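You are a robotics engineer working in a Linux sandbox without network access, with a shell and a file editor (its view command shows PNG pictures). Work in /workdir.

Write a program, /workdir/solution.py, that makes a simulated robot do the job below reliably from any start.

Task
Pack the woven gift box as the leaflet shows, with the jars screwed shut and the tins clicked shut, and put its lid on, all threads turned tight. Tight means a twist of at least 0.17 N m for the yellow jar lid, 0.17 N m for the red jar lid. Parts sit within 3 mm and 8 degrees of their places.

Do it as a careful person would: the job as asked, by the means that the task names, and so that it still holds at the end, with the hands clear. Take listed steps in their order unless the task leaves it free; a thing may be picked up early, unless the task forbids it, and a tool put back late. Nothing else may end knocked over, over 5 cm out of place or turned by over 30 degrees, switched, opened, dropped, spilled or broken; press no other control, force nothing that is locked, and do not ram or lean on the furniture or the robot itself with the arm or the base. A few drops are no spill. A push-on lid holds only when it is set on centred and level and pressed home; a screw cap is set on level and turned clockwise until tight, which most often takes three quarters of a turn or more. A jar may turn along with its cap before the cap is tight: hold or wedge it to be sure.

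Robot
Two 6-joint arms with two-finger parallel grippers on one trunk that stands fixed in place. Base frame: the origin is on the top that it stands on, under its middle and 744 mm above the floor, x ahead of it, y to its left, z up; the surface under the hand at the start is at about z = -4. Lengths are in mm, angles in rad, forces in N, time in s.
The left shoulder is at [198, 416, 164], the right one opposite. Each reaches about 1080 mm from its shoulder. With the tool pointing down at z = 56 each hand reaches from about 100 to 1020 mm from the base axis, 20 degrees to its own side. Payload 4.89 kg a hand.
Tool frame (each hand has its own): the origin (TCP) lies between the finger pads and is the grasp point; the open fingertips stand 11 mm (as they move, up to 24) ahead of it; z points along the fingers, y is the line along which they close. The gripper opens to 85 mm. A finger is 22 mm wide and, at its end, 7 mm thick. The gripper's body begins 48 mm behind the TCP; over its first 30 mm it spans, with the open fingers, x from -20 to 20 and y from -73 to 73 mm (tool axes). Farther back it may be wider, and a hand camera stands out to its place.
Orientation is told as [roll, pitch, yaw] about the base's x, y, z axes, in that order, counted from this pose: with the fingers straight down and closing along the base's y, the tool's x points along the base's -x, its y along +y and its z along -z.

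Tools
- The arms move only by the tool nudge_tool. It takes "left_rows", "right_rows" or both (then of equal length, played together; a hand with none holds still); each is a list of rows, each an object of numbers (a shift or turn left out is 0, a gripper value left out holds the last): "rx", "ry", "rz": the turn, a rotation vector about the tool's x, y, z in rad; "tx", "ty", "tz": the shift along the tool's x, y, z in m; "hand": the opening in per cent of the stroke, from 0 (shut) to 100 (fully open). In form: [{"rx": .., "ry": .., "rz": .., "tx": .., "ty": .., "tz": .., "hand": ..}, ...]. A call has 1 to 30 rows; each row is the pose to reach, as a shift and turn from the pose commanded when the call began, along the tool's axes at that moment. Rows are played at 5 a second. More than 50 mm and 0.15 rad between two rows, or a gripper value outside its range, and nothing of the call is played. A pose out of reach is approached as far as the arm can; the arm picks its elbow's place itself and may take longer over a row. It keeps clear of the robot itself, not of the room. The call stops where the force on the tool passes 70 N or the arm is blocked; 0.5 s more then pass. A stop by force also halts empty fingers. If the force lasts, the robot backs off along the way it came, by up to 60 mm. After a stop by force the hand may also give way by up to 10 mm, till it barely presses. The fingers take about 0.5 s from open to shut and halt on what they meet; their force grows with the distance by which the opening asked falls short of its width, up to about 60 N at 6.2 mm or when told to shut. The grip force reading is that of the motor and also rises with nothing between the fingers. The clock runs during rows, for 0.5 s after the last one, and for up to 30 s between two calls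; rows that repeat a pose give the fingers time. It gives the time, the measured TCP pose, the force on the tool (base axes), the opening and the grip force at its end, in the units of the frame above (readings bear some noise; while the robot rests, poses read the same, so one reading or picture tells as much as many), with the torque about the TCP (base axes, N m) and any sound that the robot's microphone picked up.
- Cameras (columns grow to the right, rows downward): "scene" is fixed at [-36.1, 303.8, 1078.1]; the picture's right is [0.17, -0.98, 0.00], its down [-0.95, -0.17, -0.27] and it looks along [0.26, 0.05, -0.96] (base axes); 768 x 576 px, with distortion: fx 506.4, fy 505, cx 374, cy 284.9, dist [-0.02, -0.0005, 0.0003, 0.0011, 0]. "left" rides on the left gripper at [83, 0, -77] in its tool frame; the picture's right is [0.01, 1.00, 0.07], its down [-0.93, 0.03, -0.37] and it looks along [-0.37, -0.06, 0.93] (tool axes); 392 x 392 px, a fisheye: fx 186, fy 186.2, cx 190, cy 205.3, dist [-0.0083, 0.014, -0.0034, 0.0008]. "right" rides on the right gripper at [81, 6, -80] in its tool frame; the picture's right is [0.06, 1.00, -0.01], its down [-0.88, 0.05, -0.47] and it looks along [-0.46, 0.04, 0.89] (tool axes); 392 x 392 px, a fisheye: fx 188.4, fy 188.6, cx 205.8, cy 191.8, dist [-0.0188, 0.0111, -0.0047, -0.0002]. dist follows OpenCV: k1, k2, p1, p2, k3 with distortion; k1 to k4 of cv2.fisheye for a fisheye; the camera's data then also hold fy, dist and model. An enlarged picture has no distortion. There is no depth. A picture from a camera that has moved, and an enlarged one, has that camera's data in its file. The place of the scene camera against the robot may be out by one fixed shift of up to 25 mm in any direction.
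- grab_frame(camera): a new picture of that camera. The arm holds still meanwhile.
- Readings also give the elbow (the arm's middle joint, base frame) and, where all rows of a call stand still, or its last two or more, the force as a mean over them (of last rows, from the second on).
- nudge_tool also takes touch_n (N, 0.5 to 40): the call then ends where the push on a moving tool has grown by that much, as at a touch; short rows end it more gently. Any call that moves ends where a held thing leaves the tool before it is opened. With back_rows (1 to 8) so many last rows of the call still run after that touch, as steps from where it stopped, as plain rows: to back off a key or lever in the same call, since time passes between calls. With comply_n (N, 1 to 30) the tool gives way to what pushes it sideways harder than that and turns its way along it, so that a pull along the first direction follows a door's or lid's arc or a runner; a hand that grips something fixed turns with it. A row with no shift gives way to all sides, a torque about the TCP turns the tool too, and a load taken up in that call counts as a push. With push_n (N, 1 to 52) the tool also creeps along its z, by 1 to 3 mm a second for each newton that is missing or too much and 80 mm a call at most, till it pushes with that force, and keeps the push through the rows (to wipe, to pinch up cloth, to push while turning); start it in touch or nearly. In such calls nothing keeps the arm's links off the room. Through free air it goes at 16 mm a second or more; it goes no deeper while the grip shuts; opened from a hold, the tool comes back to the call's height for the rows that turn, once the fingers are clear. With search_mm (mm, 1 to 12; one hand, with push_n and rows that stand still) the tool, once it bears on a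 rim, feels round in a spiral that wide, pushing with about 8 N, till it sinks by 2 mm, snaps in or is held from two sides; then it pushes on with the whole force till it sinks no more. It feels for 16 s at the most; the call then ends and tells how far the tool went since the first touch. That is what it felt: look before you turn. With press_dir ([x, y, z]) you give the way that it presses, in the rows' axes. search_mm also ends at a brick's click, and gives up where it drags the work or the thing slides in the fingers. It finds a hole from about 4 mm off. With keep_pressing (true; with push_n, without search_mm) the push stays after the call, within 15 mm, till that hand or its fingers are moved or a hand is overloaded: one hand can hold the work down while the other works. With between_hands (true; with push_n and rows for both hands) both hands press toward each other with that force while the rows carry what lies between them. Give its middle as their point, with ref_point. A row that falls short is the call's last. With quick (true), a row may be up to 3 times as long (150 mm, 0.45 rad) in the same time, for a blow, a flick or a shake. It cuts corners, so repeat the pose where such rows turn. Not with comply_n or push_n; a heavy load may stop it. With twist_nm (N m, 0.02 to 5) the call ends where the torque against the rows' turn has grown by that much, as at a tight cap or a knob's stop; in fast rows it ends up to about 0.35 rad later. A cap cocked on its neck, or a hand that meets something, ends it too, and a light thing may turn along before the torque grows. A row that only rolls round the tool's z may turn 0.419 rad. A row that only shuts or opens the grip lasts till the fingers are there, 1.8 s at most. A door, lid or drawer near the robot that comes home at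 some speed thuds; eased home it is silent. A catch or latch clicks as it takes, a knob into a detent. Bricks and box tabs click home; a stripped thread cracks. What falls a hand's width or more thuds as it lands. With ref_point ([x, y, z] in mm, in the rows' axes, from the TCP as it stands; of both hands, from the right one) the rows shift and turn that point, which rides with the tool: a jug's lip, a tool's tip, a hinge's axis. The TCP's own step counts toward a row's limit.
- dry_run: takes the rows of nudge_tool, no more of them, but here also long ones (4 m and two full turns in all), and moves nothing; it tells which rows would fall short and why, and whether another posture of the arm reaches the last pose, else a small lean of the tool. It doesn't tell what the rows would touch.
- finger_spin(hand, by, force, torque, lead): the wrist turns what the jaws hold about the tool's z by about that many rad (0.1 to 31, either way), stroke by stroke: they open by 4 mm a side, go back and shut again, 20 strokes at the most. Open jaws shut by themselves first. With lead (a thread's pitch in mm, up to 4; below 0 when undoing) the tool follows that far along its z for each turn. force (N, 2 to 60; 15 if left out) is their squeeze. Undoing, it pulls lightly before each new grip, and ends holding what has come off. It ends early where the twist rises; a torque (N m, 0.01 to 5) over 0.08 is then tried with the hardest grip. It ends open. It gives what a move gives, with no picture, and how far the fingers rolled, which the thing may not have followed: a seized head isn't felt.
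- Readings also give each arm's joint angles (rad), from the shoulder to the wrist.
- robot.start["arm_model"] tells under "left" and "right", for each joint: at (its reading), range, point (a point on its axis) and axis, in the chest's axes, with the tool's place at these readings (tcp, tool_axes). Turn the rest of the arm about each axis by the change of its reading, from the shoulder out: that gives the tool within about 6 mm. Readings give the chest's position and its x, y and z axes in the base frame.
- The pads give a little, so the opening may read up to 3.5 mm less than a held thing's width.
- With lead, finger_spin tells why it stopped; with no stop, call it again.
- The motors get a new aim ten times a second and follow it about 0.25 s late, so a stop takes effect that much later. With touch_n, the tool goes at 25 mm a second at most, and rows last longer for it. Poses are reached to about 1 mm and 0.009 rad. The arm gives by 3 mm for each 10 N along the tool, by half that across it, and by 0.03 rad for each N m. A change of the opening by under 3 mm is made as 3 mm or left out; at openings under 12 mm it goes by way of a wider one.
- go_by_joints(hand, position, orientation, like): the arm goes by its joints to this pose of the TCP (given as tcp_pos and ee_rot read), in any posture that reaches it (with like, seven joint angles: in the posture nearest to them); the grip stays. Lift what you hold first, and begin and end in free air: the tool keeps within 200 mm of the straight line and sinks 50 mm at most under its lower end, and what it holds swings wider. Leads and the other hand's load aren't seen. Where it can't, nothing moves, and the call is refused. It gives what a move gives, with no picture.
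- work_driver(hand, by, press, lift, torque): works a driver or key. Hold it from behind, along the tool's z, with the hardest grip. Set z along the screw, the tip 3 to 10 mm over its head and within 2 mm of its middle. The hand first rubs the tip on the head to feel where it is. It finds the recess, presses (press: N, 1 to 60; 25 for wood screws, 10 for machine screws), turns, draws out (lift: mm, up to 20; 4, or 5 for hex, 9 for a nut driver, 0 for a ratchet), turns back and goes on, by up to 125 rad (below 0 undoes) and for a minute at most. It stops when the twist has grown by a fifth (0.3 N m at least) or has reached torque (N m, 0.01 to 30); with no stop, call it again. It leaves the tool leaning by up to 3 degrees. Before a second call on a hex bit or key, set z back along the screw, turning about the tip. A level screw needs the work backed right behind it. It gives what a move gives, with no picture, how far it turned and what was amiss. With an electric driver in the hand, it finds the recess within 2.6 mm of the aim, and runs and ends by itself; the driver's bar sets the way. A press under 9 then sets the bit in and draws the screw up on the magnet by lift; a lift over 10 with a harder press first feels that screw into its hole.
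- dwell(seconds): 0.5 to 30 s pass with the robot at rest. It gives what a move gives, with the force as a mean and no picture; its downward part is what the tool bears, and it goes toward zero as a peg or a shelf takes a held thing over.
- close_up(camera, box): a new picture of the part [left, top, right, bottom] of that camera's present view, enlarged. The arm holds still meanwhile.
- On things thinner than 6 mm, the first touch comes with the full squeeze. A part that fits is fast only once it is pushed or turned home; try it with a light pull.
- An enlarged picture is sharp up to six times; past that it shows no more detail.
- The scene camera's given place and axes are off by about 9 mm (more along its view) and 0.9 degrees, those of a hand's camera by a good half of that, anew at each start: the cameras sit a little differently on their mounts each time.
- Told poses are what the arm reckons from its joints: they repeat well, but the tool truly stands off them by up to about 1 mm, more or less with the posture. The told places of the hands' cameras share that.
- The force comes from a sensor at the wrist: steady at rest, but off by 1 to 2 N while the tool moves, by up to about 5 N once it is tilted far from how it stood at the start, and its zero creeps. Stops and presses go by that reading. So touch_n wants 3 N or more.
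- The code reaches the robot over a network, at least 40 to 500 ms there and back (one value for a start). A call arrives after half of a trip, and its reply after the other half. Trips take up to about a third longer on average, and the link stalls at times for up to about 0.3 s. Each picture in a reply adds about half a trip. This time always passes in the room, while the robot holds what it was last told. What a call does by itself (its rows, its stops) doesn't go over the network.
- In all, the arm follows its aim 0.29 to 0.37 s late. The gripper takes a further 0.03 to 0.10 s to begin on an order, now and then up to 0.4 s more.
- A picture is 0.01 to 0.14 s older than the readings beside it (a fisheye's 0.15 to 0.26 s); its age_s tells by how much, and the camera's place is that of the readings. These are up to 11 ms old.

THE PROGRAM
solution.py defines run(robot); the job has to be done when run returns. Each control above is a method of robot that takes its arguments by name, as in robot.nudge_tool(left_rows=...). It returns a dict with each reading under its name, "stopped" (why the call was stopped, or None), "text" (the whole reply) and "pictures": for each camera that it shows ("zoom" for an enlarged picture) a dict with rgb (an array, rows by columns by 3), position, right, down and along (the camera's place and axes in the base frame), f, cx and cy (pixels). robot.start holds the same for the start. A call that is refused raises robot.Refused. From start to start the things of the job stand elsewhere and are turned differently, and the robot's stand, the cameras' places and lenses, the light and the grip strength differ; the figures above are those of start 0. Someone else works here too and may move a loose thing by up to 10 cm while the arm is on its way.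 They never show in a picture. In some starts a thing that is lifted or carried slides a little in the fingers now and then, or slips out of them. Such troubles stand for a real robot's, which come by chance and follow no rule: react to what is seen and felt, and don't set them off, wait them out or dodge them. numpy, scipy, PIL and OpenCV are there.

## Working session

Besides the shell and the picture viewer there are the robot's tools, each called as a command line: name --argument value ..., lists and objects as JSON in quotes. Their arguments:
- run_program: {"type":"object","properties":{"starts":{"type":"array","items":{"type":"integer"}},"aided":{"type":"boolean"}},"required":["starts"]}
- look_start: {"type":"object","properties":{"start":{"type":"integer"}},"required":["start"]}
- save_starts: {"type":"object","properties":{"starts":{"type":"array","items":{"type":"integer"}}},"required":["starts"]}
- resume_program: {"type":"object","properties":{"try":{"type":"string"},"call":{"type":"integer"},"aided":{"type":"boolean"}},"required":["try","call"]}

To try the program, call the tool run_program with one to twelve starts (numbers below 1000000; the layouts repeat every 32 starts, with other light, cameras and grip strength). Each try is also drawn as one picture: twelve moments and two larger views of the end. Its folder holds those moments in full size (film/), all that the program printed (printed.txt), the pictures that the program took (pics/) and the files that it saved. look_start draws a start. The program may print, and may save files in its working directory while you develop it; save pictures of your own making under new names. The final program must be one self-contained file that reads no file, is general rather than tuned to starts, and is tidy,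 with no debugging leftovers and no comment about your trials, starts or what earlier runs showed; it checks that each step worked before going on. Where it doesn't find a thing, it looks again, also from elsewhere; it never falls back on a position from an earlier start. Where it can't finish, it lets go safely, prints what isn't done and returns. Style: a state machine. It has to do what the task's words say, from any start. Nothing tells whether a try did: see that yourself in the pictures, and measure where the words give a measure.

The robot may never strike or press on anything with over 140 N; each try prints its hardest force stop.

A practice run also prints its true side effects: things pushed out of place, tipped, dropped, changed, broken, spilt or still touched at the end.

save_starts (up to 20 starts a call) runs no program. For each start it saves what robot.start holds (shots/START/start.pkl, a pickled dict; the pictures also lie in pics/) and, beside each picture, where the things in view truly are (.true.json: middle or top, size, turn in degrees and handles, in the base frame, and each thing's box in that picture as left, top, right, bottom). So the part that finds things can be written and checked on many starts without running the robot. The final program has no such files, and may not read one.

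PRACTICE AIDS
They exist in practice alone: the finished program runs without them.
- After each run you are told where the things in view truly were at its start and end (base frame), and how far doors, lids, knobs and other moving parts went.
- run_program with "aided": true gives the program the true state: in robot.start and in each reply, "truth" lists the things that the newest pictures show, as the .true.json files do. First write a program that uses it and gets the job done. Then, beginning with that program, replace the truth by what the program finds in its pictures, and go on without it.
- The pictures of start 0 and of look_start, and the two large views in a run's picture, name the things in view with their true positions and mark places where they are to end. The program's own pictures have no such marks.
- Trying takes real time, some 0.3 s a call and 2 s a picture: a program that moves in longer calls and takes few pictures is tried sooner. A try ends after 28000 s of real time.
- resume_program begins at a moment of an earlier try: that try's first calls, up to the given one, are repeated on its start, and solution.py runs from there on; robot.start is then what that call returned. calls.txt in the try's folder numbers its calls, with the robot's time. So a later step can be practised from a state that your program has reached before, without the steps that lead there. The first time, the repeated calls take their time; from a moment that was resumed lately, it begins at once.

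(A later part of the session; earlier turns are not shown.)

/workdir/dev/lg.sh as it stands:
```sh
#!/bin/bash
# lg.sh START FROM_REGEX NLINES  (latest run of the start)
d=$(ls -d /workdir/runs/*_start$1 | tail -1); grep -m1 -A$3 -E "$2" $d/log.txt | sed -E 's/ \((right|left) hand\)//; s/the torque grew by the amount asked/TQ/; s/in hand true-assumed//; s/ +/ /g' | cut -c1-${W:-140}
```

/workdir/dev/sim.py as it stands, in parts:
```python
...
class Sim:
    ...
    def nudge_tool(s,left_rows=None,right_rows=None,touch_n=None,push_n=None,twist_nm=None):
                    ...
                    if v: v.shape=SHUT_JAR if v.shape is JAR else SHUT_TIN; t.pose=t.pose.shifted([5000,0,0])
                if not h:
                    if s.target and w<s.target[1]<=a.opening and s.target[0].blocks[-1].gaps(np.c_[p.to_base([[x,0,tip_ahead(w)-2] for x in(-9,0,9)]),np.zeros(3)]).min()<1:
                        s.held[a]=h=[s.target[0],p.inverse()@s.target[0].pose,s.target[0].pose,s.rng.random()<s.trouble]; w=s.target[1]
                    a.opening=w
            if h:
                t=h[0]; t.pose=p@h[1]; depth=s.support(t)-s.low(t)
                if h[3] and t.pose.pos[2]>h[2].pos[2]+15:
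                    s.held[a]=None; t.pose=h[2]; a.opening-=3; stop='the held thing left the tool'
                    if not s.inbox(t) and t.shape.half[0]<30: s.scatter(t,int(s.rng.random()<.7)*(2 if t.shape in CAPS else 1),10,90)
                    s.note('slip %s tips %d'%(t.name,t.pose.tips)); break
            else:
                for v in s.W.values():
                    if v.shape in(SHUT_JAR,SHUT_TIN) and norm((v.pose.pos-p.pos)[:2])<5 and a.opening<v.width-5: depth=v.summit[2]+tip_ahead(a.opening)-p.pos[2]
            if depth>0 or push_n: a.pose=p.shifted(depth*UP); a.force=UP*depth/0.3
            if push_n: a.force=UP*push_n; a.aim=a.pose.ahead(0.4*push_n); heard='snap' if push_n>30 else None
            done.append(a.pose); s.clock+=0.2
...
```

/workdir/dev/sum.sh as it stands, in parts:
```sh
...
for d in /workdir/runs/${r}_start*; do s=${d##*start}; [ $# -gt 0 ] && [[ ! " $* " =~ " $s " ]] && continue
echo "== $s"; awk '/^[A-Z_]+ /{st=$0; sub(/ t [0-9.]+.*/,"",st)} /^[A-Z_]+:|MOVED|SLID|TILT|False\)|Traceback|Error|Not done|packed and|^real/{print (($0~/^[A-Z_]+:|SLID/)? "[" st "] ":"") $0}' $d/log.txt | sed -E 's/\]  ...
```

```bash
cd /workdir && grep -h -B3 "slipped out" runs/026_start5[1245]/log.txt | grep -v "slipped out" | sed -E 's/ \((right|left) hand\)//; s/the held thing left the tool/LEFT/; s/ +/ /g; s/ t [0-9.]+.*//' | grep -E "LEFT|^[A-Z]|grip" | cut -c1-110; dev/lg.sh 55 "^PUT_ASIDE red jar right # 236" 36
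```

```text
 grip w 2.9/3.0 F 45 
CARRY long divider left # 87
 # 88 row 6: LEFT [400.5 -11.3 104.3] yaw -1.07 lean [0 2] F [ 0 0 -1] T -0.02 w 0.0
 grip w 2.9/3.0 F 44 
CARRY long divider left # 98
 # 99 row 7: LEFT [400.0 -10.8 109.4] yaw -1.06 lean [0 1] F [0 0 0] T -0.01 w 0.0
 grip w 43.6/44.1 F 23 
 # 230 row 14: LEFT [351.3 239.7 92.7] yaw -0.83 lean [-92 104] F [1 0 0] T 0.0 w 40.0
 grip w 43.2/44.1 F 23 
PUT_ASIDE red jar right # 255
 # 256 row 6: LEFT [449.7 148.3 89.5] yaw -0.35 lean [ 658 -239] F [-1 0 0] T -0.01 w 40.0
 grip w 34.6/34.7 F 23 
CARRY red jar left # 296
 # 297 row 7: LEFT [441.7 53.5 154.2] yaw -2.10 lean [-1 -1] F [ 0 1 -1] T -0.02 w 28.8
 grip w 41.8/42.0 F 19 
 # 182 row 13: LEFT [ 134.0 -110.1 87.4] yaw 1.77 lean [-18 83] F [0 0 0] T 0.01 w 38.2
 grip w 39.2/39.1 F 50 
PUT_ASIDE red lid right # 452
 # 453 row 6: LEFT [405.1 148.7 82.8] yaw -1.05 lean [ 352 -609] F [0 1 0] T -0.04 w 31.0
 grip w 36.7/38.2 F 6 
CARRY purple carton right # 676
 # 677 row 7: LEFT [ 307.6 -107.2 143.7] yaw 1.47 lean [ 1 -2] F [-1 1 -1] T 0.0 w 36.7
 grip w 42.0/41.9 F 16 
 # 301 row 8: LEFT [410.3 334.8 117.2] yaw -1.31 lean [-173 659] F [0 1 0] T -0.05 w 37.2
 grip w 41.6/41.9 F 16 
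PUT_ASIDE blue tin right # 348
 # 349 row 7: LEFT [451.5 -11.0 93.9] yaw 2.10 lean [-355 608] F [-1 2 -1] T -0.04 w 37.9
 grip w 42.0/41.9 F 55 
PUT_ASIDE blue lid left # 638
 # 640 row 14: LEFT thud [220.9 169.9 158.6] yaw -0.47 lean [-431 216] F [-1 0 0] T -0.06 w 34.0
 grip w 42.4/43.2 F 20 
PUT_ASIDE red jar right # 236
 # 237 row 6: LEFT [306.6 324.3 78.4] yaw -0.90 lean [-436 546] F [ 1 0 -1] T -0.02 w 37.6
 grip w 40.8/41.3 F 41 
PUT_ASIDE green lid left # 635
 # 637 row 12: LEFT [411.9 321.7 81.5] yaw -0.58 lean [ 33 -21] F [ 1 -2 0] T 0.01 w 33.6
PUT_ASIDE red jar right # 236 t 480.8
 # 237 row 6: the held thing left the tool [306.6 324.3 78.4] yaw -0.90 lean [-436 546] F [ 1 0 -1] T -0.02 w 37.6
PUT_ASIDE: it slipped out of the fingers
GRASP red jar left # 239 t 487.2 yaw -0.9 lean 0.8 [48, 18] True
 m23 red jar [291.1 346.8 -3.5] d [ 14.8 -15.6 -21.6] sup 0.49 0.47 err [ 4.0 -3.7 1.1] TILT 91 tips 1
 grip w 41.9/43.2 F 20 
PUT_ASIDE red jar left # 249 t 511.7
 # 252 touch_n=4 row 12: touch [441.6 -8.9 50.7] yaw -1.57 lean [ 0 -711] F [0 0 1] T 0.04 w 41.9
GRASP red jar left # 254 t 527.4 yaw -2.9 lean 0.0 [10.5, 18.0] False
 m24 red jar [441.9 -18.8 2.6] d [ 0.4 -0.2 0.0] sup 0.94 0.94 err [-0.1 -0.8 6.0] 
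 m25 red jar [442.1 -18.3 0.6] d [ 0.2 0.5 -2.0] sup 0.70 0.55 err [ 0.1 -0.3 4.0] 
 grip w 33.6/34.0 F 21 
CARRY red jar left # 262 t 541.9
 m26 box [314.6 -4.4 -3.5] d [-0.0 -0.2 -0.1] sup 0.99 0.98 err [ 0.6 -0.4 0.1] 
 grip w 33.6/34.0 F 21 
SET_DOWN red jar left # 268 t 552.4
 # 270 touch_n=4.0 row 30: touch [295.3 -64.2 88.5] yaw -2.99 lean [1 0] F [1 0 1] T 0.0 w 33.6
CHECK red jar left # 272 t 564.3
 m27 box [314.6 -4.5 -3.2] d [ 0.1 -0.1 0.4] sup 0.99 0.98 err [-0.4 -0.5 0.4] 
 m28 red jar [295.2 -63.9 6.1] d [-0.5 0.3 0.2] sup 0.65 0.63 err [0.2 0.1 4.5] 
 => [('red jar', [0.55, 5.31, 0.0], False)]
GRASP red jar left # 278 t 569.6 yaw 0.2 lean 0.0 [10.5, 18.0] False
 m29 red jar [296.1 -64.3 6.1] d [ 0.8 -0.3 0.0] sup 0.88 0.88 err [ 1.1 -0.3 4.5] 
 m30 red jar [295.0 -64.2 6.3] d [-1.0 0.1 0.2] sup 0.75 0.60 err [ 0.0 -0.2 4.7] 
 grip w 33.6/34.0 F 20 
CARRY red jar left # 286 t 587.4
 m31 box [314.9 -4.1 -3.4] d [ 0.3 0.4 -0.2] sup 0.99 0.98 err [-0.1 -0.1 0.2] 
 grip w 33.6/34.0 F 20 
SET_DOWN red jar left # 292 t 597.9
 # 294 touch_n=4.0 row 30: touch [296.4 -64.0 89.6] yaw 0.16 lean [-1 -2] F [1 0 0] T 0.02 w 33.6
CHECK red jar left # 296 t 609.8
 m32 box [315.0 -4.3 -3.4] d [ 0.0 -0.2 -0.0] sup 0.98 0.97 err [-0.0 -0.3 0.2] 
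 m33 red jar [296.8 -64.4 5.9] d [ 0.6 -0.0 -0.4] sup 0.68 0.49 err [ 0.8 -0.4 4.3] 
 => [('red jar', [0.83, 5.39, 0.0], False)]
GRASP red jar left # 302 t 615.1 yaw 0.2 lean 0.0 [10.5, 18.0] False
 m34 red jar [296.6 -63.4 5.9] d [-0.3 1.0 0.0] sup 0.86 0.86 err [0.6 0.6 4.3] 
 m35 red jar [296.3 -64.0 5.9] d [-0.3 -0.5 -0.0] sup 0.70 0.57 err [0.3 0.0 4.3] 
```

```bash
cd /workdir && dev/lg.sh 49 "^CALIBRATE white" 22; dev/lg.sh 49 "^SET_DOWN white" 16;  dev/lg.sh 49 "^GRASP woven" 24; dev/lg.sh 50 "^GRASP woven" 30
```

```text
CALIBRATE white carton left # 722 t 1530.3
CALIBRATE: the box is not where it was last seen
SEARCH white carton left # 751 t 1571.2
 find box [(0.12, 0), (0.09, 0)] [243.9 106.3 -7.6] err [-12.1 58.3 -2.4] 
CALIBRATE white carton left # 761 t 1585.3
CALIBRATE: the box is not where it was last seen
SEARCH white carton left # 789 t 1621.5
 find box [(0.16, 0)] [253.8 59.5 -4.2] err [-2.2 11.5 1.0] 
CALIBRATE white carton left # 799 t 1636.1
CALIBRATE: the box is not where it was last seen
SEARCH white carton left # 827 t 1672.6
 find box [(0.11, 0)] [255.8 48.7 -3.0] err [-0.2 0.7 2.2] 
CALIBRATE white carton left # 866 t 1771.7
 => scale 1.007 table -4.5 sup 0.67 0.47 (1.004, [-5.0, 45.0]) err [-0.2 1.1 -0.5] 
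GRASP white carton left # 894 t 1808.1 yaw -1.1 lean 0.0 [12, 18] False
 m94 white carton [439.7 446.2 -3.2] d [ 0.6 -0.2 0.0] sup 0.49 0.51 err [-0.3 0.2 1.3] 
 m95 white carton [439.4 446.4 -6.1] d [-0.3 0.1 -1.6] sup 0.99 0.98 err [-0.6 0.4 1.3] 
 grip w 39.9/40.3 F 8 
CARRY white carton left # 902 t 1825.4
 m96 box [255.8 49.1 -5.6] d [-0.0 0.1 0.0] sup 0.99 0.97 err [-0.2 1.1 -0.5] 
 grip w 39.9/40.3 F 8 
SET_DOWN white carton left # 908 t 1837.3
 # 911 touch_n=4.0 row 4: touch [228.1 42.4 89.6] yaw -1.36 lean [-1 0] F [ 1 -3 2] T -0.01 w 39.9
SET_DOWN white carton left # 908 t 1837.3
 # 911 touch_n=4.0 row 4: touch [228.1 42.4 89.6] yaw -1.36 lean [-1 0] F [ 1 -3 2] T -0.01 w 39.9
CHECK white carton left # 913 t 1850.2
 m97 box [255.8 49.1 -5.2] d [-0.0 0.0 0.4] sup 0.74 0.65 err [-0.2 1.1 -0.1] 
 m98 white carton [229.2 42.4 1.6] d [ 1.3 0.1 -2.7] sup 0.80 0.75 err [1.2 1.4 2.4] 
 => [('white carton', [1.54, 2.83, 0.0], False)]
GRASP white carton left # 919 t 1855.1 yaw -1.4 lean 0.0 [12, 18] False
 m99 white carton [228.6 42.0 1.6] d [-0.6 -0.4 0.0] sup 0.98 0.98 err [0.6 1.0 2.4] 
 m100 white carton [228.6 42.2 -0.5] d [-0.0 0.1 -2.1] sup 0.99 0.98 err [0.6 1.2 0.3] 
 # 926 touch_n=6 row 7: touch [228.9 41.5 88.0] yaw -1.36 lean [1 0] F [ 1 -2 2] T 0.01 w 58.4
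GRASP: the fingers met something at the white carton
GRASP white carton left # 927 t 1868.2 yaw 1.8 lean 0.0 [12, 5] False
 m101 white carton [228.2 42.5 -0.5] d [-0.5 0.3 0.0] sup 0.98 0.98 err [0.2 1.5 0.3] 
 m102 white carton [228.1 42.3 -1.2] d [-0.1 -0.1 -0.6] sup 0.99 0.98 err [ 0.1 1.3 -0.4] 
 grip w 39.9/40.3 F 11 
SET_DOWN white carton left # 936 t 1885.6
 # 938 touch_n=4.0 row 4: touch [228.2 42.9 85.0] yaw 1.79 lean [ 2 -2] F [ 1 -3 2] T 0.01 w 39.9
GRASP woven lid left # 997 t 1938.5 yaw -2.9 lean 0.0 [14, 18] False
 m123 woven lid [ 441.5 -135.4 -4.5] d [-0.7 1.4 0.0] sup 0.74 0.75 err [-0.5 1.6 0.8] 
 m124 woven lid [ 441.8 -135.8 -6.0] d [ 0.3 -0.4 -1.5] sup 0.86 0.86 err [-0.2 1.2 0.8] 
 h125 [-0.2 1.1 0.8] tilt 0 w 24.8/25.2 60.4
 grip w 24.8/25.2 F 60 first [-0.2 -0.0 1.6] sup 0.86 
CARRY woven lid left # 1007 t 1956.1
 m126 box [256.3 49.6 -5.5] d [ 0.5 0.5 -0.3] sup 0.97 0.93 err [ 0.3 1.6 -0.4] 
 h127 [-0.5 0.7 8.2] tilt 0 w 24.1/25.2 59.6
 grip w 24.1/25.2 F 60 first [-0.2 -0.0 1.6] sup 0.41 
CARRY: the woven lid does not sit right in the fingers
PUT_ASIDE woven lid left # 1015 t 1968.8
 # 1018 touch_n=4 row 12: touch [ 274.3 -186.6 97.0] yaw 3.14 lean [-2 0] F [ 1 -1 4] T 0.01 w 24.1
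GRASP woven lid left # 1020 t 1982.2 yaw 3.1 lean 0.0 [14, 18] False
 m128 woven lid [ 276.6 -188.8 2.6] d [ 2.6 -2.2 0.0] sup 0.49 0.51 err [ 2.6 -1.8 7.9] 
 m129 woven lid [ 274.3 -185.8 -5.8] d [-2.3 3.0 -8.4] sup 0.82 0.65 err [0.3 1.2 0.8] 
 h130 [-0.1 1.0 0.8] tilt 0 w 24.8/25.2 59.8
 grip w 24.8/25.2 F 60 first [-0.4 -0.0 1.4] sup 0.75 
CARRY woven lid left # 1029 t 1994.6
 m131 box [256.6 49.6 -5.3] d [0.3 0.0 0.2] sup 0.93 0.89 err [ 0.6 1.6 -0.2] 
 h132 [-0.6 0.8 1.5] tilt 0 w 24.8/25.2 60.1
 grip w 24.8/25.2 F 60 first [-0.4 -0.0 1.4] sup 0.92 
SET_DOWN woven lid left # 1036 t 2005.9
 # 1038 touch_n=4.0 row 26: touch [257.5 49.5 124.9] yaw -2.93 lean [ 2 -1] F [ 1 -2 2] T -0.01 w 24.8
 # 1039 push_n=12 [257.4 49.6 124.9] yaw -2.93 lean [ 2 -1] F [ 1 -4 11] T 0.01 w 24.8
CHECK woven lid left # 1042 t 2020.5
GRASP woven lid right # 639 t 1353.0 yaw -0.1 lean 0.0 [14, 18] False
 m91 woven lid [ 378.6 -291.4 -8.4] d [ 0.2 -0.2 0.0] sup 0.99 0.99 err [ 0.6 -0.4 -0.1] 
 m92 woven lid [ 378.5 -291.4 -8.3] d [-0.1 -0.0 0.2] sup 0.86 0.71 err [ 0.5 -0.4 -0.1] 
 h93 [ 0.6 0.2 -0.1] tilt 0 w 25.6/25.8 95.7
 grip w 25.6/25.8 F 96 first [0.0 0.0 0.0] sup 0.54 
CARRY woven lid right # 648 t 1372.6
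 m94 box [288.3 37.7 -8.3] d [ 0.3 0.1 -0.0] sup 0.96 0.93 err [ 0.3 -0.3 0.5] 
 h95 [-0.0 -0.0 -0.3] tilt 0 w 25.6/25.8 95.8
 grip w 25.6/25.8 F 96 first [0.0 0.0 0.0] sup 0.57 SLID [3.9 0.0 0.0]
SET_DOWN woven lid right # 655 t 1385.4
 # 657 touch_n=4.0 row 21: touch [291.7 38.1 136.1] yaw 0.14 lean [-5 1] F [-1 0 0] T -0.02 w 25.6
SET_DOWN: the woven lid stopped 12 mm short of its place
CARRY woven lid right # 658 t 1394.3
 m96 box [289.0 37.9 -8.3] d [0.7 0.2 0.0] sup 0.79 0.55 err [-0.0 -0.1 0.5] 
 h97 [0.4 0.5 0.7] tilt 0 w 25.6/25.8 95.8
 grip w 25.6/25.8 F 96 first [0.0 0.0 0.0] sup 0.53 SLID [3.7 0.0 0.0]
SET_DOWN woven lid right # 664 t 1403.2
 # 666 touch_n=4.0 row 21: touch [292.0 38.0 135.1] yaw 0.14 lean [0 3] F [-2 0 0] T -0.03 w 25.6
 # 667 push_n=12 [292.0 38.2 123.3] yaw 0.14 lean [ 7 -1] F [-3 -1 7] T 0.0 w 25.6
CHECK woven lid right # 670 t 1418.9
 m98 woven lid [292.3 38.3 26.9] d [3.0 0.8 0.4] sup 0.91 0.87 err [0.3 0.3 0.2] 
 => [('woven lid', [3.36, -0.42, 0.0], True)]
FINISH None right # 674 t 1424.2
The box is packed and its lid is on.
real 1762 cpu 66 clock 1430.2
```

```bash
cd /workdir && dev/lg.sh 54 "^LAY yellow" 9; dev/lg.sh 56 "^GRASP blue tin" 9;  dev/lg.sh 54 "^CARRY red lid" 12; dev/lg.sh 54 "^CARRY green lid" 6; dev/lg.sh 54 "^GRASP blue tin right # 366" 5; dev/lg.sh 52 "^SET_LID_ON blue" 14
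```

```text
LAY yellow jar right 1.4849740892025567
 m15 yellow jar [118.3 192.6 -9.0] d [-0.4 0.2 1.2] sup 0.97 0.96 err [ 0.3 -0.4 0.9] 
 grip w 43.3/43.9 F 16 
 # 189 touch_n=4 row 10: the arm was blocked (forearm on something outside) [162.5 192.8 48.3] yaw 1.79 lean [-158 717] F [-1 2 -1] T -0.09 
GRASP: the yellow jar met something over the table
PUT_ASIDE yellow jar right # 190 t 375.6
 # 193 touch_n=4 row 13: touch [349.0 261.8 41.4] yaw -1.31 lean [-171 659] F [0 2 0] T 0.0 w 43.3
GRASP yellow jar right # 195 t 393.5 yaw -2.9 lean 0.0 [10.5, 18.0] False
 m16 yellow jar [346.4 270.1 -8.0] d [-0.7 -0.4 0.0] sup 0.90 0.90 err [-0.6 0.1 0.9] 
 m17 yellow jar [346.4 270.1 -8.5] d [-0.0 0.0 -0.5] sup 0.89 0.88 err [-0.6 0.1 0.9] 
GRASP blue tin left # 374 t 839.1 yaw 2.9 lean 0.0 [10.5, 18.0] False
 m37 blue tin [237.8 351.7 -5.7] d [-0.5 -0.4 0.0] sup 0.99 0.99 err [-0.2 -0.3 -0.4] 
 m38 blue tin [237.5 351.7 -1.8] d [-0.3 -0.0 0.4] sup 0.62 0.53 err [-0.5 -0.3 -0.4] 
GRASP: the fingers met something at the blue tin
GRASP blue tin right # 383 t 863.2 yaw -2.6 lean 0.0 [10.5, 18.0] False
 m39 blue tin [237.5 351.5 -2.2] d [-0.0 -0.3 0.0] sup 0.80 0.80 err [-0.5 -0.5 -0.4] 
 m40 blue tin [237.2 351.6 -2.4] d [-0.3 0.1 -0.2] sup 0.70 0.65 err [-0.8 -0.4 -0.4] 
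 grip w 36.8/36.8 F 49 
CARRY blue tin right # 393 t 897.2
 m41 box [324.3 88.6 -2.0] d [-0.7 0.0 0.0] sup 0.98 0.96 err [-0.7 -0.4 -0.1] 
CARRY red lid left # 515 t 1041.9
 m61 red jar [285.8 51.2 -4.0] d [-0.1 -0.2 -0.1] sup 0.84 0.76 err [-0.2 0.2 -0.1] 
 h62 [ 0.7 0.2 -3.1] tilt 0 w 40.7/40.9 43.0
 grip w 40.7/40.9 F 43 first [-0.5 0.0 1.2] sup 0.86 SLID [ 0.0 0.0 -4.2]
SET_LID_ON red lid left # 522 t 1056.4
 # 524 touch_n=4.0 row 24: touch [286.0 51.3 84.5] yaw 2.29 lean [-4 1] F [ 0 -1 1] T 0.01 w 40.7
 # 525 push_n=12 [285.9 51.2 84.4] yaw 2.29 lean [-1 1] F [ 0 0 12] T 0.01 w 40.7
 # 526 push_n=12 [285.9 51.2 84.4] yaw 2.29 lean [-1 1] F [ 0 0 12] T 0.02 w 40.7
 # 527 push_n=12 twist_nm=0.09 [286.3 50.6 83.0] yaw -0.73 lean [0 3] F [ 0 0 12] T 0.03 w 40.7
 # 528 push_n=12 twist_nm=0.08 [286.5 50.7 81.6] yaw 2.67 lean [0 2] F [-1 1 13] T 0.02 w 40.7
FASTEN red lid left # 531 t 1083.7
 m63 red jar [286.0 50.8 -3.2] d [-0.4 0.0 0.8] sup 0.98 0.96 err [-0.0 0.8 0.7] 
 # 538 touch_n=4 row 12: touch [285.9 50.9 95.7] yaw 2.24 lean [1 3] F [0 0 2] T 0.01 w 29.3
CARRY green lid right # 595 t 1212.2
 m74 green tin [325.6 171.5 -3.5] d [-0.6 -0.4 0.9] sup 0.83 0.82 err [-0.4 -0.5 0.4] 
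 h75 [0.2 0.0 6.8] tilt 0 w 41.6/41.9 44.0
 grip w 41.6/41.9 F 44 first [-0.2 0.0 0.1] sup 0.93 SLID [0.0 0.0 5.6]
SET_LID_ON green lid right # 602 t 1224.1
 # 604 touch_n=4.0 row 21: touch [325.7 171.4 91.2] yaw -3.01 lean [-2 0] F [0 0 1] T -0.01 w 41.6
FASTEN green lid right # 608 t 1237.3
GRASP blue tin right # 366 t 753.7 yaw 2.6 lean 0.0 [10.5, 18.0] False
 m38 blue tin [439.4 8.4 -0.3] d [-2.7 2.4 0.0] sup 0.48 0.49 err [-1.6 0.4 8.7] 
 m39 blue tin [441.4 7.3 -1.1] d [ 2.0 -1.1 -0.8] sup 0.44 0.37 err [ 0.4 -0.7 7.9] 
 grip w 31.6/36.9 F 2 
GRASP: the fingers do not hold the blue tin
GRASP blue tin right # 377 t 776.3 yaw 1.8 lean 0.0 [10.5, 18.0] False
SET_LID_ON blue lid right # 625 t 1565.5
 # 627 touch_n=4.0 row 24: touch [289.3 -2.7 81.4] yaw 0.29 lean [-3 -1] F [0 0 0] T 0.04 w 39.6
FASTEN blue lid right # 631 t 1582.3
 m77 blue tin [289.4 -2.6 -4.4] d [0.4 0.2 0.9] sup 0.98 0.96 err [ 0.4 0.4 -0.0] 
 # 637 touch_n=4 row 12: touch [289.5 -2.9 91.7] yaw 0.79 lean [2 0] F [0 1 1] T 0.02 w 28.8
 # 638 push_n=15 [289.8 -2.1 90.9] yaw 0.79 lean [6 0] F [-1 -1 14] T 0.03 w 28.8
 # 639 push_n=26 [289.6 -3.0 90.4] yaw 0.79 lean [4 5] F [ 0 1 26] T 0.03 w 29.2
 # 640 push_n=36 snap [289.3 -2.3 88.7] yaw 0.79 lean [-2 0] F [-2 2 35] T 0.02 w 27.7
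 # 642 row 4: the held thing left the tool [289.6 -2.5 101.5] yaw 0.79 lean [-5 1] F [-1 0 -1] T 0.0 w 29.2
CHECK blue lid right # 643 t 1609.8
 m78 box [245.9 40.7 -9.2] d [ 0.7 0.5 -0.0] sup 0.91 0.89 err [0.9 0.7 0.6] 
 m79 blue tin [292.9 -5.2 -5.7] d [ 2.8 -3.1 -1.3] sup 0.97 0.95 err [-0.1 -0.2 -1.3] 
 => [('blue tin', [5.44, -0.24, 0.0], False)]
GRASP blue tin right # 649 t 1616.6 yaw 0.3 lean 0.0 [10, 18] False
 m80 blue tin [293.0 -5.3 -5.7] d [ 0.1 -0.1 0.0] sup 0.98 0.98 err [ 0.0 -0.3 -1.3] 
```

```bash
cd /workdir && wc -l dev/src/*.py && cat dev/src/10_head.py dev/src/50_things.py
```

```text
   150 dev/src/10_head.py
   525 dev/src/20_arms.py
   197 dev/src/30_camera.py
   148 dev/src/40_edges.py
   253 dev/src/50_things.py
   138 dev/src/60_finder.py
   291 dev/src/70_bench.py
   174 dev/src/80_grasps.py
   215 dev/src/85_hold.py
   300 dev/src/90_packer.py
  2391 total
"""Packs the woven gift box as its leaflet shows.

Lengths are in mm, angles in rad, forces in N, all in the base frame unless said otherwise.
"""
import itertools
from collections import Counter, namedtuple
from dataclasses import dataclass, field, replace
from enum import Enum, auto
from functools import cached_property, partial

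import cv2
import numpy as np
from scipy import ndimage
from scipy.optimize import least_squares, linear_sum_assignment
from scipy.sparse import coo_matrix
from scipy.sparse.csgraph import connected_components
from scipy.spatial import ConvexHull
from scipy.spatial.transform import Rotation


class Setback(Exception):
    """A step did not work out; it may be tried again."""


class Slipped(Setback):
    """The held thing has left the fingers."""


class Askew(Setback):
    """The held thing has to be set down and taken anew."""


class Missing(Setback):
    """A thing is not where it was last seen."""

    def __init__(self, thing, sign="is not where it was last seen"):
        super().__init__(f"the {thing.name} {sign}")
        self.thing = thing


# ---------------------------------------------------------------- geometry

UP = np.array([0.0, 0.0, 1.0])
FINGERS_DOWN = np.diag([-1.0, 1.0, -1.0])


def norm(v):
    return np.linalg.norm(v, axis=-1)


def unit(v):
    return v / (norm(v)[..., None] + 1e-12)


def wrap(angle, period=2 * np.pi):
    return (angle + period / 2) % period - period / 2


def heading(yaw):
    return np.stack([np.cos(yaw), np.sin(yaw), np.zeros_like(yaw)], -1)


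def turn(rotvec):
    return Rotation.from_rotvec(rotvec).as_matrix()


def turn_vector(matrix):
    return Rotation.from_matrix(matrix).as_rotvec()


def at_height(point, z):
    return np.array([point[0], point[1], z], float)


class Pose(namedtuple("Pose", "pos rot")):
    """A place and three axes."""

    @staticmethod
    def down(pos, yaw, lean=0.0):
        """The tool pointing down, its fingertips swung ahead by lean."""
        return Pose(np.array(pos, float), turn(UP * yaw) @ turn([0, -lean, 0]) @ FINGERS_DOWN)

    @staticmethod
    def upright(pos, yaw=0.0):
        return Pose(np.array(pos, float), turn(UP * yaw))

    @staticmethod
    def tipped(pos, yaw, tips):
        """A thing that has been tipped over toward yaw so many times."""
        return Pose(np.array(pos, float), turn(UP * yaw) @ turn([0, tips * np.pi / 2, 0]))

    def __matmul__(self, inner):
        return Pose(self.to_base(inner.pos), self.rot @ inner.rot)

    def inverse(self):
        return Pose(-self.pos @ self.rot, self.rot.T)

    def shifted(self, shift):
        return Pose(self.pos + shift, self.rot)

    def at_height(self, z):
        return Pose(at_height(self.pos, z), self.rot)

    def turned(self, yaw):
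        return Pose(self.pos, turn(UP * yaw) @ self.rot)

    def to_base(self, points):
        return self.pos + np.asarray(points) @ self.rot.T

    def to_local(self, points):
        return (np.asarray(points) - self.pos) @ self.rot

    def ahead(self, distance):
        return self.shifted(distance * self.rot[:, 2])

    def apart(self, other):
        """The distance to another pose, with a turn counted as at the rim of the gripper."""
        return norm(self.pos - other.pos) + 50 * norm(turn_vector(self.rot.T @ other.rot))

    @property
    def tips(self):
        """0 for a thing that stands, 1 for one on its side, 2 for one upside down."""
        return 1 - round(self.rot[2, 2])

    def at_rest(self):
        """The nearest pose in which a thing rests on level ground."""
        ahead = self.rot @ turn([0, -self.tips * np.pi / 2, 0])[:, 0]
        return Pose.tipped(self.pos, np.arctan2(ahead[1], ahead[0]), self.tips)

    @property
    def lean(self):
        """The angle between the z axis and the vertical."""
        return np.arccos(min(abs(self.rot[2, 2]), 1.0))

    @property
    def bearing(self):
        """Where the x axis points, seen from above."""
        return np.arctan2(self.rot[1, 0], self.rot[0, 0])

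    def split(self):
        """The tool's orientation as a yaw followed by a lean about a level axis."""
        x, y, z, w = Rotation.from_matrix(self.rot @ FINGERS_DOWN).as_quat()
        yaw = wrap(2 * np.arctan2(z, w))
        return yaw, turn_vector(turn(-UP * yaw) @ self.rot @ FINGERS_DOWN)

    @property
    def yaw(self):
        return self.split()[0]


# ---------------------------------------------------------------- the things

class Tint(namedtuple("Tint", "hue vividness lightness")):
    """Ranges of colour, taken against the table's grey; the hue is in degrees."""

    def match(self, colours):
        hue = np.degrees(np.arctan2(colours[..., 2], colours[..., 1]))
        hue = wrap(hue - np.mean(self.hue), 360) + np.mean(self.hue)
        values = hue, norm(colours[..., 1:]), colours[..., 0]
        return np.exp(-sum(((value - np.clip(value, *limits)) / soft) ** 2
                           for value, limits, soft in zip(values, self, (8, 0.06, 0.12))))


class Mixed(tuple):
    """Any of several tints."""

    def match(self, colours):
        return np.max([tint.match(colours) for tint in self], 0)


WOOD = Tint((55, 82), (0.28, 0.8), (-0.9, 0.45))
PALE_WOOD = Tint((57, 85), (0.2, 0.7), (-0.15, 0.55))
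DARK_WOOD = Tint((30, 75), (0.2, 0.6), (-0.9, -0.05))
PAPER = Tint((-180, 180), (0.0, 0.13), (0.22, 1.5))
LABEL = Tint((-180, 180), (0.0, 0.25), (0.2, 1.5))


@dataclass(frozen=True, eq=False)
class Shape:
    """A kind of thing at scale 1, with its origin in the middle of its foot."""
    half: tuple
    height: float
    period: float             # the turn after which it looks the same; 0 if it is round
    top: tuple                # half sizes and height of the coloured patch seen from above
    edges: Edges
    mark: Edges = None        # where a second colour shows, such as a label's
    width: float = 0.0        # between the fingers
    depth: float = 0.0        # of the fingertips under its highest point
    squeeze: float = 0.0      # by which the opening asked falls short of its width
    hold_at: tuple = (0,)     # how far from its middle it may be taken, the best first

    def corners(self, margin=0.0):
        signs = np.array(list(itertools.product((-1, 1), (-1, 1), (0, 1))))
        return signs * [self.half[0] + margin, self.half[1] + margin, self.height]

    def balls(self):
        """Balls that cover it while it is carried."""
        radius = np.clip(0.45 * min(self.half), 5, 16)
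        extents = np.maximum(np.r_[self.half, self.top[2] / 2] - 0.8 * radius, 0)
        axes = [np.linspace(-e, e, 1 + int(np.ceil(1.3 * e / radius))) for e in extents]
        return np.array(list(itertools.product(*axes, [radius]))) + [0, 0, self.top[2] / 2, 0]

    def turns(self):
        """The turns that leave it as it is."""
        return np.arange(0, 2 * np.pi - 0.01, self.period or np.pi / 12)

    @property
    def margin(self):
        return min(0.3 * min(self.top[:2]) + 1, 10)

    def outline(self, margin):
        """Points that far outside the rim of the top patch, as many on each side."""
        half_x, half_y, z = self.top
        if not self.period:
            return ring(half_x + margin, z).points
        along = np.clip(0.06 * half_x / abs(margin), 1, 4) * margin
        return (sides(0, half_x + along, 0.6 * half_y, z, count=24)
                + sides(1, half_y + margin, 0.85 * half_x, z, count=24)).points


SIDE_ON = 1.8
FLOOR, RIM, LEDGE = 4.0, 50.0, 34.5
CELL = np.array([57.0, 28.4])


def divider(half, hold_at):
    edges = sides(1, 1.5, half - 4, 42, 1, count=24) + sides(0, half, 0.8, 41.5, count=6)
    return Shape((half, 1.5), 42, np.pi, (half, 1.5, 42), edges, None, 3, 16, 9, hold_at)


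def cap(radius, top, below=None):
    edges = ring(radius, top - 1, slope=-0.2) + ring(radius, top - 15, slope=SIDE_ON)
    half = radius if below is None else below.half[0]
    return Shape((half, half), top, 0, (radius, radius, top), edges, None, 2 * radius, 10, 8)


def hoops(radius, offsets):
    """Rings round a cylinder that lies along x."""
    first, *others = (ring(radius, offset, slope=np.pi / 2) for offset in offsets)
    return sum(others, first).placed(Pose.tipped(radius * UP, 0, 1), 1)


def roller(radius, half, *seams):
    """A lying cylinder with a coloured band between these seams at either end."""
    edges = sides(1, radius, 0.9 * seams[0], radius, count=20) + hoops(radius, np.outer((1, -1), seams).flat)
    return Shape((half, radius), 2 * radius, np.pi, (half, 0.95 * radius, 1.5 * radius), edges,
                 hoops(radius, np.multiply((1, -1), seams[0] - 2.5)))


BOX = Shape((94.1, 65.5), RIM, np.pi, (90, 62, 45), rectangle(83.7, 55.2, RIM, -1))
WOVEN_LID = Shape((94.6, 66), 84, np.pi, (93, 65, 60), rectangle(93.7, 65.1, 59.8),
                  ring(6, 83, count=12), 25, 14, 25)
LONG_DIVIDER, SHORT_DIVIDER = divider(83, (0, 14, -14)), divider(54.5, (24, 35, 16))
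DIVIDERS = (LONG_DIVIDER, SHORT_DIVIDER)
HOLDER = Shape((46, 46), 19, np.pi / 2, (48, 48, 22), rectangle(45, 45, 19))
JAR = Shape((22, 22), 72, 0, (20, 20, 58),
            ring(21, 54.7) + ring(22, 48, slope=SIDE_ON) + ring(22, 12, slope=SIDE_ON),
            ring(22, 45.7, slope=1.95) + ring(22, 14.2, slope=1.95), 34.6, 10.5, 4)
TIN = Shape((21, 21), 72, 0, (15, 15, 64),
            ring(17.9, 72, 1) + ring(17.1, 72, -1) + ring(21, 62.5, 1, -0.9, 24)
            + ring(21.1, 56.5, slope=SIDE_ON) + ring(21.1, 3, slope=SIDE_ON),
            ring(21, 52.7, slope=1.95) + ring(21, 6, slope=1.95), 37, 10.5, 4)
JAR_LID, TIN_LID = cap(20.5, 15), cap(21, 15)
SHUT_JAR, SHUT_TIN = cap(20.5, 76, JAR), cap(21, 76, TIN)
CARTON = Shape((20, 20), 75, np.pi / 2, (20, 20, 75),
               rectangle(20, 20, 75) + rectangle(20, 20, 0, slope=SIDE_ON), None, 40, 12, 2.2)
TALL_SHAPES, CAPS = (JAR, TIN, CARTON), (JAR_LID, TIN_LID)
LYING = {         # what a fallen thing looks like, and how far from its foot the middle of that is
    JAR: (roller(22, 27.5, 18, 13.7), 30),
    TIN: (roller(21.1, 27, 26.7), 30),
    JAR_LID: (roller(20.5, 7.5, 7.5), 7.5),
    TIN_LID: (roller(21, 7.5, 7.5), 7.5),
    CARTON: (Shape((37.5, 20), 40, np.pi, (37.5, 20, 40),
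                   rectangle(37.5, 20, 40) + rectangle(37.5, 20, 0, slope=SIDE_ON),
                   sides(0, 31, 14, 40)), 37.5)}

SHEET = Pose(np.array([-101.2, -21.7, 6.0]), turn([np.pi / 3, 0, 0]))
LEAFLET = Shape((49, 17), 75, 2 * np.pi, (49, 34, 43.5),
                rectangle(49.2, 34.3, 0, -1).placed(SHEET @ Pose.upright([101.2, 43.3, 0]), 1)
                + rectangle(210, 149, 0, 1).placed(SHEET @ Pose.upright([0, 149, 0]), 1),
                (sides(0, 178, 30, 0) + sides(0, 25, 30, 0)).placed(SHEET @ Pose.upright([0, 45, 0]), 1))
DRAWN_CELLS = {       # where the picture of the filled box shows the top of what is in each cell
    (-1, -1): (29, 136, 0), (0, -1): (46, 139.5, 0), (1, -1): (63.5, 124.5, 0),
    (-1, 1): (37, 148, 0), (0, 1): (54.5, 152, 0), (1, 1): (72, 137, 0)}
INKS = {"yellow": Tint((60, 95), (0.25, 1.0), (-0.6, 0.0)),
        "red": Tint((5, 45), (0.18, 1.0), (-0.8, -0.1)),
        "green": Tint((125, 185), (0.12, 1.0), (-0.8, -0.1)),
        "blue": Tint((-145, -95), (0.15, 1.0), (-0.8, -0.1)),
        "purple": Tint((-75, -25), (0.2, 1.0), (-1.4, -0.3)),
        "white": Tint((-180, 180), (0.0, 0.12), (-0.4, 0.1))}


@dataclass(eq=False)
class Thing:
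    name: str
    shape: Shape
    tint: Tint
    mark_tint: Tint = None
    pose: Pose = None
    scale: float = 1.0
    host: object = None       # what it goes into or onto
    seat: Pose = None         # its place there, at scale 1
    packed: bool = False
    refuted: list = field(default_factory=list)      # places where a close look did not find it
    failed: list = field(default_factory=list)       # grasps that did not work out

    def points(self, local):
        return self.pose.to_base(np.asarray(local) * self.scale)

    @property
    def summit(self):
        corners = self.points(self.shape.corners())
        return at_height(corners.mean(0), corners[:, 2].max())

    def stance(self, tips):
        """Its pose against its stand-in's."""
        if tips == 1:
            return Pose.tipped(self.scale * np.array([-LYING[self.shape][1], 0, self.shape.half[0]]), 0, 1)
        return Pose.tipped(self.scale * self.shape.height * tips / 2 * UP, 0, tips)

    def stand_in(self, tips):
        """An upright thing that looks as this one does when it is tipped so many times."""
        pose = self.pose and self.pose @ self.stance(tips).inverse()
        if tips != 1:
            return replace(self, pose=pose)
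        colour = self.mark_tint or self.tint
        return replace(self, pose=pose, shape=LYING[self.shape][0], mark_tint=colour,
                       tint=self.tint if self.shape in CAPS else Mixed((self.tint, colour, LABEL)))

    @property
    def width(self):
        return self.shape.width * self.scale

    @property
    def place(self):
        """The pose in which it is to end."""
        return self.host.pose @ Pose(self.seat.pos * self.scale, self.seat.rot)

    @property
    def merged(self):
        """Whether it is a lid that has become part of its vessel."""
        return bool(self.host) and self.host.shape in (SHUT_JAR, SHUT_TIN)

    def cover(self, lid):
        """From now on a vessel is handled and looks like one thing with this lid, or with none."""
        bare = all_things()[self.name]
        self.shape = {JAR: SHUT_JAR, TIN: SHUT_TIN}[bare.shape] if lid else bare.shape
        self.tint = (lid or bare).tint

    def misplacement(self):
        """How far it is from its place: sideways, upward and in yaw."""
        miss = self.pose.pos - self.place.pos
        yaw = self.shape.period and wrap(self.pose.bearing - self.place.bearing, self.shape.period)
        return norm(miss[:2]), miss[2], abs(yaw)

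    @property
    def near_place(self):
        return bool(self.host and self.pose and self.host.pose) and self.misplacement()[0] < 12

    def block(self, half_x, half_y, height):
        return Block.standing(self.pose.pos, self.pose.bearing, self.scale * half_x, self.scale * half_y,
                              self.pose.pos[2] + self.scale * height, not self.shape.period)

    @property
    def blocks(self):
        if self.shape is BOX:
            return [self.block(*BOX.half, LEDGE), self.block(88, 59.5, RIM)]
        if self.shape is WOVEN_LID:
            return [self.block(*WOVEN_LID.half, 62), self.block(13, 13, WOVEN_LID.height)]
        if self.shape is LEAFLET:
            stand = Pose(self.points(SHEET.to_base([0, 149, -100])), self.pose.rot @ SHEET.rot)
            return [Block(stand, self.scale * np.array([212, 152, 102]))]
        if self.pose.tips:
            half = self.scale * np.r_[self.shape.half, self.shape.height / 2]
            return [Block(self.pose.ahead(half[2]), half, not self.shape.period)]
        return [self.block(*self.shape.half, self.shape.height)]


def all_things():
    return {thing.name: thing for thing in (
        Thing("woven lid", WOVEN_LID, WOOD, DARK_WOOD),
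        Thing("box", BOX, WOOD),
        Thing("leaflet", LEAFLET, WOOD, PAPER),
        Thing("yellow jar", JAR, Tint((56, 82), (0.57, 1.6), (-0.65, 0.15)),
              Tint((62, 90), (0.45, 1.5), (-0.8, 0.1))),
        Thing("red jar", JAR, Tint((58, 81), (0.3, 0.58), (-0.28, 0.3)),
              Tint((5, 48), (0.25, 1.3), (-1.2, -0.1))),
        Thing("green tin", TIN, Tint((58, 85), (0.23, 0.58), (-0.6, 0.15)),
              Tint((125, 185), (0.15, 0.7), (-1.2, -0.1))),
        Thing("blue tin", TIN, Tint((42, 73), (0.18, 0.58), (-0.6, 0.15)),
              Tint((-135, -100), (0.16, 0.9), (-1.2, -0.1))),
        Thing("yellow lid", JAR_LID, Tint((65, 93), (0.5, 1.8), (-0.45, 0.4))),
        Thing("red lid", JAR_LID, Tint((8, 50), (0.43, 1.3), (-0.85, 0.1))),
        Thing("green lid", TIN_LID, Tint((136, 183), (0.21, 0.7), (-0.85, 0.1))),
        Thing("blue lid", TIN_LID, Tint((-132, -104), (0.28, 0.9), (-0.85, 0.2))),
        Thing("purple carton", CARTON, Tint((-68, -32), (0.24, 0.7), (-0.7, 0.15))),
        Thing("white carton", CARTON, PAPER),
        Thing("divider holder", HOLDER, DARK_WOOD),
        Thing("long divider", LONG_DIVIDER, PALE_WOOD),
        Thing("first short divider", SHORT_DIVIDER, PALE_WOOD),
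        Thing("second short divider", SHORT_DIVIDER, PALE_WOOD))}
```

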